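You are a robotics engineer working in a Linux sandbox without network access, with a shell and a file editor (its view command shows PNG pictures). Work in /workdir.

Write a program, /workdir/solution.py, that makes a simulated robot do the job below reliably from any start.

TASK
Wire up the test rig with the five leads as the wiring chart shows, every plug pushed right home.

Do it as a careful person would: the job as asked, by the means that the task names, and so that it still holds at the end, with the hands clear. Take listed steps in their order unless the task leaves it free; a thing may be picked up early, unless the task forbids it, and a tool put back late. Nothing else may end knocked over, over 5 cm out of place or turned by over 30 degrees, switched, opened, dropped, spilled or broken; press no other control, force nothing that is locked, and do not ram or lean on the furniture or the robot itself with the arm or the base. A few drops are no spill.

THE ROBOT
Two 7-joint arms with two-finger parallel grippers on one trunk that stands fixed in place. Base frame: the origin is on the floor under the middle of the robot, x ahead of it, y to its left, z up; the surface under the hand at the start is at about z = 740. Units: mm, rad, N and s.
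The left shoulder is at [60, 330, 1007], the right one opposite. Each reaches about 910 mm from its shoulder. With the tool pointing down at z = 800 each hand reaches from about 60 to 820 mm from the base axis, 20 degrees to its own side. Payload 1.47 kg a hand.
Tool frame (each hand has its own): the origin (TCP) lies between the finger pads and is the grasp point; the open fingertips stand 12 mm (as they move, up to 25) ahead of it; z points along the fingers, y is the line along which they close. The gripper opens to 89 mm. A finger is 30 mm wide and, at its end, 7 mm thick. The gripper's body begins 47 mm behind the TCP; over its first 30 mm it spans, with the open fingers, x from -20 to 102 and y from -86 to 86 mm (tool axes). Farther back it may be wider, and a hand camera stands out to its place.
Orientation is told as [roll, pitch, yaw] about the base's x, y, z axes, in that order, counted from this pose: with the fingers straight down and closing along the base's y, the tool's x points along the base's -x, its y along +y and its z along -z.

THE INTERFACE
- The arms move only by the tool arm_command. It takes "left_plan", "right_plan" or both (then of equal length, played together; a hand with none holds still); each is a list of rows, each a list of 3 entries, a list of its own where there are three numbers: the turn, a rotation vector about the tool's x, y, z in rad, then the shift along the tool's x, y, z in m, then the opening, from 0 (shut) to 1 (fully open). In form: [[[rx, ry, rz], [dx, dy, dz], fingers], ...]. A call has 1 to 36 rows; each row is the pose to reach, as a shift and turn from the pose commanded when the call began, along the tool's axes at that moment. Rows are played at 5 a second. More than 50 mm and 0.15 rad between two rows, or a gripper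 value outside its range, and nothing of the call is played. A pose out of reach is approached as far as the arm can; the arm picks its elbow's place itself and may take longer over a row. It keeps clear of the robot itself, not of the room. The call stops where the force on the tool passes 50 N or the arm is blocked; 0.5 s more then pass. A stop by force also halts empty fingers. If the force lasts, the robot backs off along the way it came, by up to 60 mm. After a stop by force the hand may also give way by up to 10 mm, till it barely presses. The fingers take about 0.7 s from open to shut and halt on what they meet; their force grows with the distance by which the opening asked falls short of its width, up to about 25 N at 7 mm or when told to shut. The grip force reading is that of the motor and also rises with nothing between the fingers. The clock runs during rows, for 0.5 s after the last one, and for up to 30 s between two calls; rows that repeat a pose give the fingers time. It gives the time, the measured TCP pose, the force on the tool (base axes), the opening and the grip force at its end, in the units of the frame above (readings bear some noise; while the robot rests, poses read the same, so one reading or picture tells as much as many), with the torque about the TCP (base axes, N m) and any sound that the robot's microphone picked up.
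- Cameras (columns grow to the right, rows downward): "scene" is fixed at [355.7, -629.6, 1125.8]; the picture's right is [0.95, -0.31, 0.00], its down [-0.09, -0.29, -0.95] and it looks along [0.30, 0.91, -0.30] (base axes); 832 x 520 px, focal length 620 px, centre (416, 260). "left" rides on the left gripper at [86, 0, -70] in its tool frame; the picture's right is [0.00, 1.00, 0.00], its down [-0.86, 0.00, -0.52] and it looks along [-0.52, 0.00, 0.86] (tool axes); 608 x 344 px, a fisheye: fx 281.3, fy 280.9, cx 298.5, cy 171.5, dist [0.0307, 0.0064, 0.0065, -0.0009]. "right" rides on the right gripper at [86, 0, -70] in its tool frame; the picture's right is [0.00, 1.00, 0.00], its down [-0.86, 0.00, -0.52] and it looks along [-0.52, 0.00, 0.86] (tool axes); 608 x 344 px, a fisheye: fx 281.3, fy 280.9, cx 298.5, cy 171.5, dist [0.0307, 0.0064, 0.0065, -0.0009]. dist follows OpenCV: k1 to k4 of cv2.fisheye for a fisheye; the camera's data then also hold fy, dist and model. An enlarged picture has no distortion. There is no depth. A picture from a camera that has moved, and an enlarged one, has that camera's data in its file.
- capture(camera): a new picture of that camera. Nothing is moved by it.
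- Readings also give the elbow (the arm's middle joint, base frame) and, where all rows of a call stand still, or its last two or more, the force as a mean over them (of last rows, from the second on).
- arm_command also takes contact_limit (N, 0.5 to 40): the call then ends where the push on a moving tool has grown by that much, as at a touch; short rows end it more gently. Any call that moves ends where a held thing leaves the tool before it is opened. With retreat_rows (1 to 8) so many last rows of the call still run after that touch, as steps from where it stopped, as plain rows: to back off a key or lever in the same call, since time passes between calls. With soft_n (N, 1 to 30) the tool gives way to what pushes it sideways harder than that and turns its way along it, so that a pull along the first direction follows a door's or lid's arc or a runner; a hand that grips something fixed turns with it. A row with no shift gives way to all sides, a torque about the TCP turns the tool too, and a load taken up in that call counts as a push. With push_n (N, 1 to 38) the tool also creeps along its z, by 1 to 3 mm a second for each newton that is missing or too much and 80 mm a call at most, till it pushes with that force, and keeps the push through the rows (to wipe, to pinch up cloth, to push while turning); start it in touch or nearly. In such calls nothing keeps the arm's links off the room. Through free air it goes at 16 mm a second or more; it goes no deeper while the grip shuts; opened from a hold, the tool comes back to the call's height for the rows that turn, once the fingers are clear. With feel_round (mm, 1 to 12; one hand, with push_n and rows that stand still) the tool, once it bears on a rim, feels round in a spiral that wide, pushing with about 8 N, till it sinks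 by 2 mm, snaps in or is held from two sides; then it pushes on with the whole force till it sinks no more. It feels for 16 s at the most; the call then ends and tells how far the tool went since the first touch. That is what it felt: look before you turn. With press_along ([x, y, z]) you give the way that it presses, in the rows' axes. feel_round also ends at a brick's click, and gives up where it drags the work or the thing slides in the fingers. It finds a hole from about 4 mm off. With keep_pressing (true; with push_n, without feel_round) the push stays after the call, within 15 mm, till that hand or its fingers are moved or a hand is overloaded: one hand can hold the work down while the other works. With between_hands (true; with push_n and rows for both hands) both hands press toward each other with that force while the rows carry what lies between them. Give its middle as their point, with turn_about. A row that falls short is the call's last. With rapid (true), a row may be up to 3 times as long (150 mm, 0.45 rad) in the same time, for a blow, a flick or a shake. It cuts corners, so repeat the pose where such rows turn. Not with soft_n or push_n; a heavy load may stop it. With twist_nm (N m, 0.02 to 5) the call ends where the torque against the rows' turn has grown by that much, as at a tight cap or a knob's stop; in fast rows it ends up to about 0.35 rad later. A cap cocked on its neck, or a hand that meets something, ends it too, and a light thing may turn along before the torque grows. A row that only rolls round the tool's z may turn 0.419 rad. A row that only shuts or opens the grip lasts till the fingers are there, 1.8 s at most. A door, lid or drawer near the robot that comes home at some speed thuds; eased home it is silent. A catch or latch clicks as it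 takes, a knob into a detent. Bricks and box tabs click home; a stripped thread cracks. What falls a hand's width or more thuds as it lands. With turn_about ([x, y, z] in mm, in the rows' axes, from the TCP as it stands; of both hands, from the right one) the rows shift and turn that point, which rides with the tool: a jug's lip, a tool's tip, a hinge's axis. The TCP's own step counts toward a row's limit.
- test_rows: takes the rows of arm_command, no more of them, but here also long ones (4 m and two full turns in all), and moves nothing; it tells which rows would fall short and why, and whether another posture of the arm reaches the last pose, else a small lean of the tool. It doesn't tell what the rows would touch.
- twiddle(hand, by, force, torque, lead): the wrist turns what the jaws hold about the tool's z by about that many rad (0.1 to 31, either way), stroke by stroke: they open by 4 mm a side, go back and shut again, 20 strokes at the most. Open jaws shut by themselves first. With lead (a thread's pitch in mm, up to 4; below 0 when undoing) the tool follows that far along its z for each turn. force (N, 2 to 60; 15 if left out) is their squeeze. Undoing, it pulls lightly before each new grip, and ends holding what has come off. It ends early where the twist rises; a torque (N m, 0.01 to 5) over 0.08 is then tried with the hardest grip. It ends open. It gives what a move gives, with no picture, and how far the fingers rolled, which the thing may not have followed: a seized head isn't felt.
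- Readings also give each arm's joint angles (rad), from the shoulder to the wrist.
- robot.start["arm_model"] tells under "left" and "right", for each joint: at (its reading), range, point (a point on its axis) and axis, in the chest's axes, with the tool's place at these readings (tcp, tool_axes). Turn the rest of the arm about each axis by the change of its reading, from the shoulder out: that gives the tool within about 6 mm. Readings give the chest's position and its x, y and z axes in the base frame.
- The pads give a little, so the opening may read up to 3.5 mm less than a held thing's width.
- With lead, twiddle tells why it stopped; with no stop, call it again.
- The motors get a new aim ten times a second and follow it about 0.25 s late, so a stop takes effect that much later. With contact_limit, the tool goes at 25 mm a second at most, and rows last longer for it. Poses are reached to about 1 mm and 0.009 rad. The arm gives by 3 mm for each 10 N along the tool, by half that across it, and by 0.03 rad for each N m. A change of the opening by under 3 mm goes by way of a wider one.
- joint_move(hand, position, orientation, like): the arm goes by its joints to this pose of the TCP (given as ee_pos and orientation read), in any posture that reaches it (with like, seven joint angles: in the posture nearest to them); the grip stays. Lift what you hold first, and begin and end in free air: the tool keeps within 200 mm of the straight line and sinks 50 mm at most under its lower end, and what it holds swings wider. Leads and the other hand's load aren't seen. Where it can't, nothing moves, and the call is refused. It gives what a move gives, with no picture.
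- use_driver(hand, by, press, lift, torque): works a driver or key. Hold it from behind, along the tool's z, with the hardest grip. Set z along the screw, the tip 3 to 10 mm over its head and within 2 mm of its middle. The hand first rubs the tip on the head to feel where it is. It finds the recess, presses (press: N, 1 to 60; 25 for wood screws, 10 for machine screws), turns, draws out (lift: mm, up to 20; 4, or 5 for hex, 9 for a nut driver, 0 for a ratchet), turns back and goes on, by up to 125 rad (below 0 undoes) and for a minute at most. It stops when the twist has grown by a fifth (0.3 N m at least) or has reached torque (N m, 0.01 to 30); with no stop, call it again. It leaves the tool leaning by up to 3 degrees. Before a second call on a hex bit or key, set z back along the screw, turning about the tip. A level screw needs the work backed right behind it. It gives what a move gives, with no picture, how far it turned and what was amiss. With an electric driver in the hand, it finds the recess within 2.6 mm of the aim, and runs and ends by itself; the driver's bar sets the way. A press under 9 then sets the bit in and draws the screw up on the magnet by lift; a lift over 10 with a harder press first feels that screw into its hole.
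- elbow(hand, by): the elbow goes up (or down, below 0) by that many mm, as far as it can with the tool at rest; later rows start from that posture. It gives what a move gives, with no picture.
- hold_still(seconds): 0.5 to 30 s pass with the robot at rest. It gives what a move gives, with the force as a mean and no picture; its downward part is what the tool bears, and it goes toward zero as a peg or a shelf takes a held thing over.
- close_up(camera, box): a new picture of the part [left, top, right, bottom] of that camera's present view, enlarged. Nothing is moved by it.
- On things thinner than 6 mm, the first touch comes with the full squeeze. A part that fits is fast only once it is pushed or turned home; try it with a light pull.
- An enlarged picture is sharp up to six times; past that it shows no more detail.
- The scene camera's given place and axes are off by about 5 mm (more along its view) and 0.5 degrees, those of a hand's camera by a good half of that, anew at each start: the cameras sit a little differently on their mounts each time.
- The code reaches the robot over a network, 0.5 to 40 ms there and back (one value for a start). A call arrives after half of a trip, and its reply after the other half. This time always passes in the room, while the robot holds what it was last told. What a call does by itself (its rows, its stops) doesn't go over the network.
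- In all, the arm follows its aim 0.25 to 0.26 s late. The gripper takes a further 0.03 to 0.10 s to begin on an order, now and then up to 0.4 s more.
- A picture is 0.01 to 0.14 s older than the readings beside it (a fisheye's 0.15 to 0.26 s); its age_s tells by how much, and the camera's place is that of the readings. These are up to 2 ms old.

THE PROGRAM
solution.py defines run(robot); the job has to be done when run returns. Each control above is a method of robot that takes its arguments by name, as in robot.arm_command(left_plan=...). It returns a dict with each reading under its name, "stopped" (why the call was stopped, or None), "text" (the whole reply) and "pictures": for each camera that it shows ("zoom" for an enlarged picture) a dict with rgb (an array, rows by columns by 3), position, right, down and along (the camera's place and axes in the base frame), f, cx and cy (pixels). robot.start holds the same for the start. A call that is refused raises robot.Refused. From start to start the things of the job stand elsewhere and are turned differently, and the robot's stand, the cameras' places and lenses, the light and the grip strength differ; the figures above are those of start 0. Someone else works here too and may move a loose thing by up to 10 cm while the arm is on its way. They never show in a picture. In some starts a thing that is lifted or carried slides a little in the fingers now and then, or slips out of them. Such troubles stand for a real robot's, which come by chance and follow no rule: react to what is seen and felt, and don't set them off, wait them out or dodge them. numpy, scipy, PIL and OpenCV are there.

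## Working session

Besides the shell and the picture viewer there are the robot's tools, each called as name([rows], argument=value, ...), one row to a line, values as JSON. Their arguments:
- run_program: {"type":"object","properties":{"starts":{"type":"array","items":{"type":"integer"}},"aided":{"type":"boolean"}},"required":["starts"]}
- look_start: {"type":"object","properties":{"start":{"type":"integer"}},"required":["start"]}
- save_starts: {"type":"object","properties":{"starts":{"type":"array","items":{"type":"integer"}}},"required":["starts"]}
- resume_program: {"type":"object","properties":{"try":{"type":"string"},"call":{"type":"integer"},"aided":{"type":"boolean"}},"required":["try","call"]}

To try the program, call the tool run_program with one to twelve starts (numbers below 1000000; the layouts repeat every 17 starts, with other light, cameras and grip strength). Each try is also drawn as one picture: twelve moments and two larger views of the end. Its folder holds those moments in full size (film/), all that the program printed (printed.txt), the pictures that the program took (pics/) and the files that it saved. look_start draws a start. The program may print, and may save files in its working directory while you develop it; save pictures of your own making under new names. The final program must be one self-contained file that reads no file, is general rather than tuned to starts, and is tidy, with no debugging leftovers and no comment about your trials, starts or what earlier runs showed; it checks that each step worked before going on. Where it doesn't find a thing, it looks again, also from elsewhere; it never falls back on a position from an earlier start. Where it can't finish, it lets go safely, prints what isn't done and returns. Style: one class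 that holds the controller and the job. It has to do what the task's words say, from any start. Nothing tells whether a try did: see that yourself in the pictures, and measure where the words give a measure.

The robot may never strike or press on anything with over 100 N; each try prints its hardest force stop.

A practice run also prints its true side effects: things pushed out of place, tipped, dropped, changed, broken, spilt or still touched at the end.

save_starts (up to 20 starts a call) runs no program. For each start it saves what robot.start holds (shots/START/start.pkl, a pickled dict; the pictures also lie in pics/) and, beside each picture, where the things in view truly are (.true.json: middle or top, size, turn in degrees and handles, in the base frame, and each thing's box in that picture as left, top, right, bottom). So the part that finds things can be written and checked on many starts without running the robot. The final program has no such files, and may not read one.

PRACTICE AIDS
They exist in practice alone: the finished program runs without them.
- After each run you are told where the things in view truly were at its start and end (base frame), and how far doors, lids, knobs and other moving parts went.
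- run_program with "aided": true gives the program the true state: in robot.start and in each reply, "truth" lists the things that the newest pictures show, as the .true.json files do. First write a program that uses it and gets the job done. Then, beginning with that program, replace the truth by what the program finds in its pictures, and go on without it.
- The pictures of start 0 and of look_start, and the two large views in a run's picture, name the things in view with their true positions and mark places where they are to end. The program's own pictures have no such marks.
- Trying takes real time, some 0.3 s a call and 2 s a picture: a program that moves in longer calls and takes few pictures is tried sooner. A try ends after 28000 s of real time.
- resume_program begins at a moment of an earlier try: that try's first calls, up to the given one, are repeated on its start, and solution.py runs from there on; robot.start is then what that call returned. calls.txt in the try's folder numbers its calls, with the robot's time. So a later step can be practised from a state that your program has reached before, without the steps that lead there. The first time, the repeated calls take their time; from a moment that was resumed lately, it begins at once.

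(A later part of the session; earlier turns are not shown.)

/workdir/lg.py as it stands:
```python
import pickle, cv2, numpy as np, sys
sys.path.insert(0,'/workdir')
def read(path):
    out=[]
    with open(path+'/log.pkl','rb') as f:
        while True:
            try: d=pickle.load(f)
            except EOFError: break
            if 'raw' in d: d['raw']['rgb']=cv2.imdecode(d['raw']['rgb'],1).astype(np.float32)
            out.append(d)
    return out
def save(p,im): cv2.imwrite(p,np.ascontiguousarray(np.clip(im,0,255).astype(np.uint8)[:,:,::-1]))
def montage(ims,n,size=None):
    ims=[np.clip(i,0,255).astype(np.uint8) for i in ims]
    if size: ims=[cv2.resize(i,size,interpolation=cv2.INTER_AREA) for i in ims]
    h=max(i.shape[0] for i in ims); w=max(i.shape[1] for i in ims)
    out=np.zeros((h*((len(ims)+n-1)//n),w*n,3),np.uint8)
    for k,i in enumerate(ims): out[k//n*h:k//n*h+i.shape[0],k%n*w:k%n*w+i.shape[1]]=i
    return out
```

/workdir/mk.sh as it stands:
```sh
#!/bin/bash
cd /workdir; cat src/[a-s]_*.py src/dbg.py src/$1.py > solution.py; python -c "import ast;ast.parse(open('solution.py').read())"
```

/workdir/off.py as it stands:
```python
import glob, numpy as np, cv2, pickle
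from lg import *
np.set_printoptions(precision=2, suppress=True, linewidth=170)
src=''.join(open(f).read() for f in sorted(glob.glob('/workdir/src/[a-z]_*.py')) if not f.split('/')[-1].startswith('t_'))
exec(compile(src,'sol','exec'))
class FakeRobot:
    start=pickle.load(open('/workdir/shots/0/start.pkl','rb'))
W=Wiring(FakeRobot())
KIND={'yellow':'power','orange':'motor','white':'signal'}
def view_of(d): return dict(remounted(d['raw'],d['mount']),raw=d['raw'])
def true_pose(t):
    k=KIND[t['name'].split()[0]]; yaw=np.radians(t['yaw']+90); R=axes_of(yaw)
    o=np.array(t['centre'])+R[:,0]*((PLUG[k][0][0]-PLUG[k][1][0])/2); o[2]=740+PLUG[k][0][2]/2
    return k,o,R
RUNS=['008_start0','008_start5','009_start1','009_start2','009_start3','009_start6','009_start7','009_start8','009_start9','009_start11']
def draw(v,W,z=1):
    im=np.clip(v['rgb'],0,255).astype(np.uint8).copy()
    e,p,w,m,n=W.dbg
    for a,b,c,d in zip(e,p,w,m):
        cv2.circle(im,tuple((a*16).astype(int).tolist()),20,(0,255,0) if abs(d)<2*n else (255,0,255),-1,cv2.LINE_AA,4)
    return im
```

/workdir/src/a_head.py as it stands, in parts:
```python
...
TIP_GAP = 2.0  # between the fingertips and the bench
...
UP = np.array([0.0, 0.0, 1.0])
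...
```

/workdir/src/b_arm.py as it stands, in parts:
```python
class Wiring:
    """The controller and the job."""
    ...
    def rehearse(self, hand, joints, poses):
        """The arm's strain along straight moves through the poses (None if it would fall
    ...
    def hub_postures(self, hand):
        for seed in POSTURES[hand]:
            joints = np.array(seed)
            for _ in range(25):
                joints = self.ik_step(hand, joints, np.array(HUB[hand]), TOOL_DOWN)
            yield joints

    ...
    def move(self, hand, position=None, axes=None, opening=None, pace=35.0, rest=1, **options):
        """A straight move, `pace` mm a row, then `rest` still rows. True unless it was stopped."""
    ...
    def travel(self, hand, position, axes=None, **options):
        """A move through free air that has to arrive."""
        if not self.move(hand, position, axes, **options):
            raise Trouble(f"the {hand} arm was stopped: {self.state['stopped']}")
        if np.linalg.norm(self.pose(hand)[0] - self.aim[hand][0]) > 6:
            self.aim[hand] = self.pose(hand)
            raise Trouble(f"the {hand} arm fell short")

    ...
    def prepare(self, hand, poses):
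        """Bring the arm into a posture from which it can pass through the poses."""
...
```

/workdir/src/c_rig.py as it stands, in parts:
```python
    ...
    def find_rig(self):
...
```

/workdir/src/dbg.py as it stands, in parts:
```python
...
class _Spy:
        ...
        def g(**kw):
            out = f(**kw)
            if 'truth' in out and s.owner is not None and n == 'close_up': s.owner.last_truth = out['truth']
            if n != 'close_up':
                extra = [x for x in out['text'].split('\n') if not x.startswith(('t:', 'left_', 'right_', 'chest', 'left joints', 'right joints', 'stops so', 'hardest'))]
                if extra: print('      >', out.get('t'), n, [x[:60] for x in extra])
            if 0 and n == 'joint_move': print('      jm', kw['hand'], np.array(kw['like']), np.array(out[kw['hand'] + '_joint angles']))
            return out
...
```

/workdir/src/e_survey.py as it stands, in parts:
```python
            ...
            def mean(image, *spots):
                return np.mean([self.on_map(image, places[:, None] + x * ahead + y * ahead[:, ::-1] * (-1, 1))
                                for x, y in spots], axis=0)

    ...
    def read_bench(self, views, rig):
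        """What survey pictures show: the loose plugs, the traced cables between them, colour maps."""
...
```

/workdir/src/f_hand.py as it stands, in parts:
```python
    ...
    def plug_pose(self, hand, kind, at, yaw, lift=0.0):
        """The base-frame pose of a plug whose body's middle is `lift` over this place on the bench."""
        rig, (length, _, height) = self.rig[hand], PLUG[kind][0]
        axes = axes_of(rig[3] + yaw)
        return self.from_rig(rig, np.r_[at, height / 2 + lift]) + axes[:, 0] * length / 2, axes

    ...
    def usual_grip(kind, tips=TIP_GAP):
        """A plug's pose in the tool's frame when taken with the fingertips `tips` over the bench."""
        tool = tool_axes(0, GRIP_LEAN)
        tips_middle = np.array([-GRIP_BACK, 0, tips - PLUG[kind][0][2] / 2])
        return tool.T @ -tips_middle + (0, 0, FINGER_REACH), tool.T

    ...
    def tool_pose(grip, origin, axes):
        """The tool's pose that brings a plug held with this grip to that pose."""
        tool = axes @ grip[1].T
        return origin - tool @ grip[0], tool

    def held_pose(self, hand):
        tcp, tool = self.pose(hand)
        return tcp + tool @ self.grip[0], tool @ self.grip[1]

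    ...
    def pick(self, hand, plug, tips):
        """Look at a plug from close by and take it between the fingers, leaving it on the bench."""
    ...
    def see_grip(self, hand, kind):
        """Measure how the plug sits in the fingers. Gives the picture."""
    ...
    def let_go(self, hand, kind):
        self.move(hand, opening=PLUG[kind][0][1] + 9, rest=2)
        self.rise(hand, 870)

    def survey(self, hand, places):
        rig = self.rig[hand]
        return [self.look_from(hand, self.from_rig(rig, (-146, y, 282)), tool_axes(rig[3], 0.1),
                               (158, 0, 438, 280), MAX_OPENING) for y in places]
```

```bash
cd /workdir; grep -v "arm_command \['stopped\|mouth" runs/012_start0/printed.txt | head -42
```

```text
   grip power [-0.68  0.07  0.71] [ 0.51 -0.46  0.15] 0.92
      > 88.5 arm_command ['heard: snap']
power in [-3.77  0.79 -0.57]  -1.4:-0 -0.2:0 1.2:-2 1.7:-1 3.3:-2 4.9:-3 5.9:-3 6.7:-7 7.7:-8 8.4:-12 10.9:-9 12.3:-9S 12.6:-11 12.7:-16
      > 100.7 arm_command ['heard: pop']
out  12.6:-7 12.6:0 12.6:3 12.3:8 11.3:10 10.9:10 9.6:10 5.7:3 2.0:1 0.5:-1 -0.6:-0 -3.0:0
   grip power [-0.06 -0.11  0.14] [ 0.13 -0.09 -0.41] 0.92
power (1.5, 0) [-3.93  1.33 -0.22] False [ 1.28  0.81 -0.15] [-1.  -0.2  1.4]
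   grip power [-0.1  -0.01 -0.01] [-0.22 -0.25 -0.06] 0.92
power (-2.5, 0) [-4.53 -2.47  1.  ] False [ 8.23 -0.21  0.05] [0.5 0.5 1.4]
   grip power [ 0.01 -0.08  0.03] [-0.1  -0.02 -0.08] 0.92
power (3.5, 0) [-3.76  3.13 -0.13] False [-0.41  3.06 -0.48] [ 0.2 -0.2  0.8]
   grip power [ 0.13 -0.02  0.1 ] [-0.21 -0.17 -0.18] 0.93
power (0, 1.5) [-4.27  0.64  1.78] True [7.56 0.15 0.23] [-8.7 -2.   1.6]
   grip power [-0.04 -0.01  0.02] [-0.06  0.07 -0.08] 0.95
power (0, -1.5) [-4.    0.32 -2.01] False [ 0.34  0.43 -1.23] [-1.7  0.   1.4]
   grip power [-0.11  0.07 -0.03] [-0.12  0.1  -0.22] 0.93
power (0, 2.5) [-3.53  0.11  1.17] True [7.76 0.15 0.13] [-9.8 -1.2 -0.5]
   grip power [ 0.04  0.11 -0.08] [0.   0.33 0.01] 0.95
power (0, -2.5) [-3.18 -0.66 -2.85] False [ 0.21 -0.25 -1.11] [-2.3 -1.4  1.3]
   grip power [ 0.01 -0.06 -0.05] [-0.08 -0.03 -0.07] 0.95
power (0, 3.5) [-3.86 -0.1   2.07] True [ 7.43 -0.05 -0.37] [-9.8  0.1 -0.6]
   grip power [-0.15 -0.05 -0.04] [-0.14 -4.85  0.39] 0.96
power (0, -3.5) [-3.34 -1.19 -4.72] False [-0.55  0.2  -4.9 ] [-2.1  1.4  0.6]
   grip power [ 0.07 -0.03  0.25] [ 0.09 -0.04  0.05] 0.96
   grip motor [-0.01 -0.31  0.59] [ 0.02  0.42 -0.01] 0.96
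      > 202.9 arm_command ['heard: snap']
motor in [-3.76 -0.43 -2.03]  -1.7:-1 0.0:-1 1.0:-2 2.0:-3 2.4:-6 3.3:-8 4.3:-10 4.7:-12 7.2:-10S 8.5:-9 8.9:-15
      > 214.0 arm_command ['heard: pop']
out  8.8:-7 8.8:-0 8.8:3 8.7:6 8.1:9 6.2:9 5.2:9 -0.5:-1 -2.6:-0 -2.7:0
   grip motor [-0.03  0.14  0.58] [-0.4  -1.4   0.07] 0.95
motor (1.5, 0) [-3.7   2.83 -1.65] False [-0.11  2.65 -1.66] [-2.8  0.1  1.2]
   grip motor [-0.02 -0.11 -0.02] [0.26 0.06 0.13] 0.98
motor (-2.5, 0) [-3.51 -4.02  1.3 ] False [-0.02 -3.42  0.09] [-2.  -0.5  0.1]
   grip motor [ 0.   -0.12 -0.06] [-0.06 -0.01  0.02] 0.95
motor (3.5, 0) [-4.38  2.8   0.32] False [-0.28  3.09 -0.82] [-1.4  0.1  0.3]
   grip motor [0.   0.19 0.04] [-0.04 -0.02  0.15] 0.95
motor (0, 1.5) [-3.04  0.26  1.98] True [ 3.45 -0.22  0.37] [-7.5 -0.1  0.3]
   grip motor [-0.06  0.   -0.12] [0.11 0.62 0.02] 0.94
motor (0, -1.5) [-3.37 -0.57  0.  ] False [ 4.69 -0.05  0.11] [-0.8 -0.9  0.4]
   grip motor [-0.04 -0.03  0.04] [-0.06  0.08  0.06] 0.95
motor (0, 2.5) [-5.58  0.18  1.99] True [3.68 0.14 0.59] [-7.7 -0.3  1.5]
   grip motor [-0.   -0.05 -0.35] [0.4  1.39 0.08] 0.98
```

```bash
cd /workdir; cat > src/t_e2.py <<'E'

def run(robot):
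    spy = _Spy(robot); w = Wiring(spy); spy.owner = w
    w.find_rig(); h = 'left'; rig = w.rig[h]
    def tr(kind, near):
        col = {'power': 'yellow', 'motor': 'orange', 'signal': 'white'}[kind]
        T = robot.capture(camera='scene')['truth']
        me = w.held_pose(h)[0] - (13, 0, 0)
        return ' '.join(f"{np.array(t['centre']) - (me[0], me[1], 740)}y{t['yaw'] + 90:.0f}t{t['tilt']}" for t in T if col in t['name'] and 20 < np.linalg.norm(np.array(t['centre']) - me) < 310 and abs(t['centre'][1] - me[1]) < 170)
    for kind, y in (('motor', -170), ('power', -20)):
        for side, H, dx, pace in ((1, 290, 0, 25), (-1, 290, 0, 25), (1, 290, 60, 25), (-1, 290, -60, 25)):
            plugs, cables, maps = w.read_bench(w.survey(h, (-130,)), rig)
            ps = sorted((p for p in plugs if p['kind'] == kind), key=lambda p: abs(p['at'][1] - y))[:2]
            p = max(ps, key=lambda p: side * p['at'][1])
            print(kind, side, H, dx, [(q['at'].round(), round(np.degrees(q['yaw']))) for q in ps])
            w.grip = w.usual_grip(kind)
            dest = np.array([-110, y + side * 32])
            P = lambda at, yaw, lift: w.tool_pose(w.grip, *w.plug_pose(h, kind, at, yaw, lift))
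            try:
                w.prepare(h, [P(p['at'], p['yaw'], 0), P(p['at'], p['yaw'], H), P(dest - (dx, 0), 0, H), P(dest, 0, 0)])
                w.pick(h, p, TIP_GAP)
                w.travel(h, *P(p['at'], p['yaw'], H), pace=25)
                w.travel(h, *P(dest - (dx, 0), 0, H), pace=25, rest=6)
                print('   hang', tr(kind, 0)); w.see_grip(h, kind)
                w.travel(h, *P(dest - (dx * 0.6, 0), 0, 170), pace=pace, rest=1)
                print('   170', tr(kind, 0))
                w.travel(h, *P(dest, 0, 30), pace=pace, rest=1)
                print('   30', tr(kind, 0))
                w.move(h, *P(dest, 0, 0.5), contact_limit=3); w.let_go(h, kind)
            except Trouble as e:
                print(e); w.let_go(h, kind)
E
./mk.sh t_e2
```

```text
(no output)
```

run_program(starts=[2], aided=true)

```text
start 2: the program crashed; ended at 144 s after 82 calls; force stops 0; side effects: none; picture: runs/013_start2/film.png
truly, at the start (base frame, mm): red power lead middle [566.0, 449.0, 743.0]; yellow power plug middle [660.0, 454.0, 746.0], turned -107.0 degrees; yellow power plug middle [641.0, 393.0, 746.0], turned -107.0 degrees; red power lead middle [521.0, 8.0, 743.0]; yellow power plug middle [613.0, 20.0, 746.0], turned -102.0 degrees; yellow power plug middle [600.0, -42.0, 746.0], turned -103.0 degrees; black motor lead middle [504.0, 213.0, 743.0]; orange motor plug middle [574.0, 272.0, 746.0], turned -71.0 degrees; orange motor plug middle [595.0, 212.0, 746.0], turned -71.0 degrees; blue signal lead middle [528.0, 90.0, 743.0]; white signal plug middle [614.0, 127.0, 746.0], turned -86.0 degrees; white signal plug middle [613.0, 67.0, 746.0], turned -83.0 degrees; blue signal lead middle [558.0,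 -157.0, 743.0]; white signal plug middle [644.0, -123.0, 746.0], turned -89.0 degrees; white signal plug middle [645.0, -187.0, 746.0], turned -89.0 degrees
truly, at the end (base frame, mm): red power lead middle [566.0, 449.0, 743.0]; yellow power plug middle [660.0, 454.0, 746.0], turned -107.0 degrees; yellow power plug middle [641.0, 393.0, 746.0], turned -107.0 degrees; red power lead middle [521.0, 8.0, 743.0]; yellow power plug middle [613.0, 20.0, 746.0], turned -102.0 degrees; yellow power plug middle [600.0, -42.0, 746.0], turned -103.0 degrees; black motor lead middle [464.0, 281.0, 714.0]; orange motor plug middle [580.0, 272.0, 750.0], turned -52.0 degrees; orange motor plug middle [447.0, 284.0, 590.0], turned 169.0 degrees; blue signal lead middle [528.0, 90.0, 743.0]; white signal plug middle [614.0, 127.0, 746.0], turned -86.0 degrees; white signal plug middle [613.0, 67.0, 746.0], turned -83.0 degrees; blue signal lead middle [558.0, -157.0, 743.0]; white signal plug middle [644.0, -123.0, 746.0], turned -89.0 degrees; white signal plug middle [645.0, -187.0, 746.0], turned -89.0 degrees; drone camera middle [515.0, -460.0, 751.0], turned 180.0 degrees
motor 1 290 0 [(array([-130., -141.]), 20), (array([-108., -201.]), 20)]
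   hang [-84.89 -26.    55.  ]y215t10
   grip motor [ 0.18  0.52 -0.43] [-0.46 -0.07  0.86] 0.96
   170 [-81.98 -32.66  17.  ]y264t39
   30 [ -22.28 -109.46    6.  ]y-27t90
motor -1 290 0 [(array([-109., -138.]), -1), (array([-137., -246.]), -27)]
   hang [-85.6    8.28  53.  ]y153t8
   grip motor [ 0.53  0.33 -0.31] [-0.02 -0.46  0.23] 0.87
   170 [-82.97  39.87  17.  ]y103t41
   30 [-51.67  92.83   6.  ]y34t89
      > 108.6 arm_command ['stopped in row 2 (left hand): the force on the tool changed ']
motor 1 290 60 [(array([-110., -203.]), 10), (array([-165., -111.]), 34)]
   hang [-82.83 -51.2   57.  ]y209t16
   grip motor [-0.36  0.19 -0.53] [-0.01  0.34 -0.17] 0.96
   170 [-117.67  -27.79  -58.  ]y213t7
   30 [-146.97  -11.03 -129.  ]y264t5
Traceback (most recent call last):
  File "solution.py", line 822, in run
    p = max(ps, key=lambda p: side * p['at'][1])
ValueError: max() iterable argument is empty
```

```bash
cd /workdir; cat > t7.py <<'E'
from off import *
for r in ['008_start0','009_start2','009_start8','009_start6','009_start3']:
    d=[d for d in read('runs/'+r) if d['note']=='survey'][0]; v=view_of(d)
    row=v['rgb'][15:40].mean(0).mean(1); g=np.diff(cv2.GaussianBlur(row[None],(0,0),1.5)[0]); c=g[380:520].argmax()+380
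    ray=np.array([(c-v['centre'][0])/v['f'],(27-v['centre'][1])/v['f'],1])@v['axes']
    print(r,[ (z,round(float((v['position']+ray*(z-v['position'][2])/ray[2])[1]-d['rig'][1]),1)) for z in (0,80)])
for rx,ry in ((700,461),(550,461),(700,411),(550,411)):
  rig=np.array([rx,ry,740,0.]); W.rig={'left':rig,'right':rig}; W.wall=ry+92
  for hand,ys in (('left',(10,0,-50,-104,-146,-208,-292,-354,-416,-500,-562)),('right',(-354,-416,-500,-562))):
    post=list(W.hub_postures(hand)); s=f'{rx},{ry} {hand}'
    for y in ys:
      s+=f'\n  y{y}:'
      for x in (-160,-13):
        s+=' |'
        for j in ((0,1),(2,)):
          ok=[]
          for yaw in np.arange(-1.2,1.21,0.2):
            p=W.tool_pose(W.usual_grip('power'),*W.plug_pose(hand,'power',(x,y),yaw,0 if x<-20 else 28))
            ok.append(any(W.rehearse(hand,post[i],[(p[0]+UP*100,p[1]),p])[0] is not None for i in j))
          s+=' '+''.join(('#' if o else '.') if i!=6 else ('0' if o else '_') for i,o in enumerate(ok))
    if rx==700 and ry==461 or rx==550 and ry==411: print(s)
E
time python t7.py
```

```text
008_start0 [(0, 117.1), (80, 99.3)]
009_start2 [(0, 116.9), (80, 98.9)]
009_start8 [(0, 117.0), (80, 99.0)]
009_start6 [(0, 119.9), (80, 101.6)]
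009_start3 [(0, 155.4), (80, 134.7)]
700,461 left
  y10: | ....##0#####. ......_.##### | ....##0###... ......_.#####
  y0: | ...###0####.. ......_.##### | ...###0###... ......_######
  y-50: | ######0####.. ......_.##### | ######0###... ......_######
  y-104: | ######0####.. ......_###### | ######0##.... ......0######
  y-146: | ######0###... ......_###### | ######0##.... ......0######
  y-208: | ######0##.... ......0###### | ######0#..... .....#0######
  y-292: | ######0#..... ...#.#0###### | ######0#..... ....##0######
  y-354: | ######0#..... ..#.##0###### | ######0...... ...###0######
  y-416: | ######0...... .#.###0###### | ######_...... ...###0######
  y-500: | ######_...... ######0###### | ..##.._...... ....##_......
  y-562: | #####._...... .#####0###### | ......_...... ......_......
700,461 right
  y-354: | ######0###### ......_.##### | ......_...... ......_......
  y-416: | ######0###### ......_###### | ......_...... ......_......
  y-500: | ######0#####. ......0###### | ######0###... ......_######
  y-562: | ######0#####. .....#0###### | ######0###... ......0######
550,411 left
  y10: | ....##0#####. ......_.##### | ....##0####.. ......_.#####
  y0: | ...###0#####. ......_###### | ...###0####.. ......_.#####
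  y-50: | ######0####.. ......_###### | ######0####.. ......_######
  y-104: | ######0###... ......0###### | ######0###... ......_######
  y-146: | ######0###... ......0###### | ######0###... ......0######
  y-208: | ######0##.... .....#0###### | ######0##.... .....#0######
  y-292: | ######0#..... ...###0###### | ######0#..... ....##0######
  y-354: | ######0...... ..####0###### | ######0...... ...###0######
  y-416: | ######_...... .#.###0###### | ######_...... ..####0######
  y-500: | #####._...... #.####0###### | #####._...... .#####0######
  y-562: | #####._...... .#####0###### | #####._...... .#####0######
550,411 right
  y-354: | ######0###### ......_###### | ######0###### ......_######
  y-416: | ######0###### ......_###### | ######0###### ......0######
  y-500: | ######0###### ......0###### | ######0#####. .....#0######
  y-562: | ######0###### .....#0###### | ######0#####. .....#0######
real	1m3.710s
user	1m3.189s
sys	0m0.378s
```

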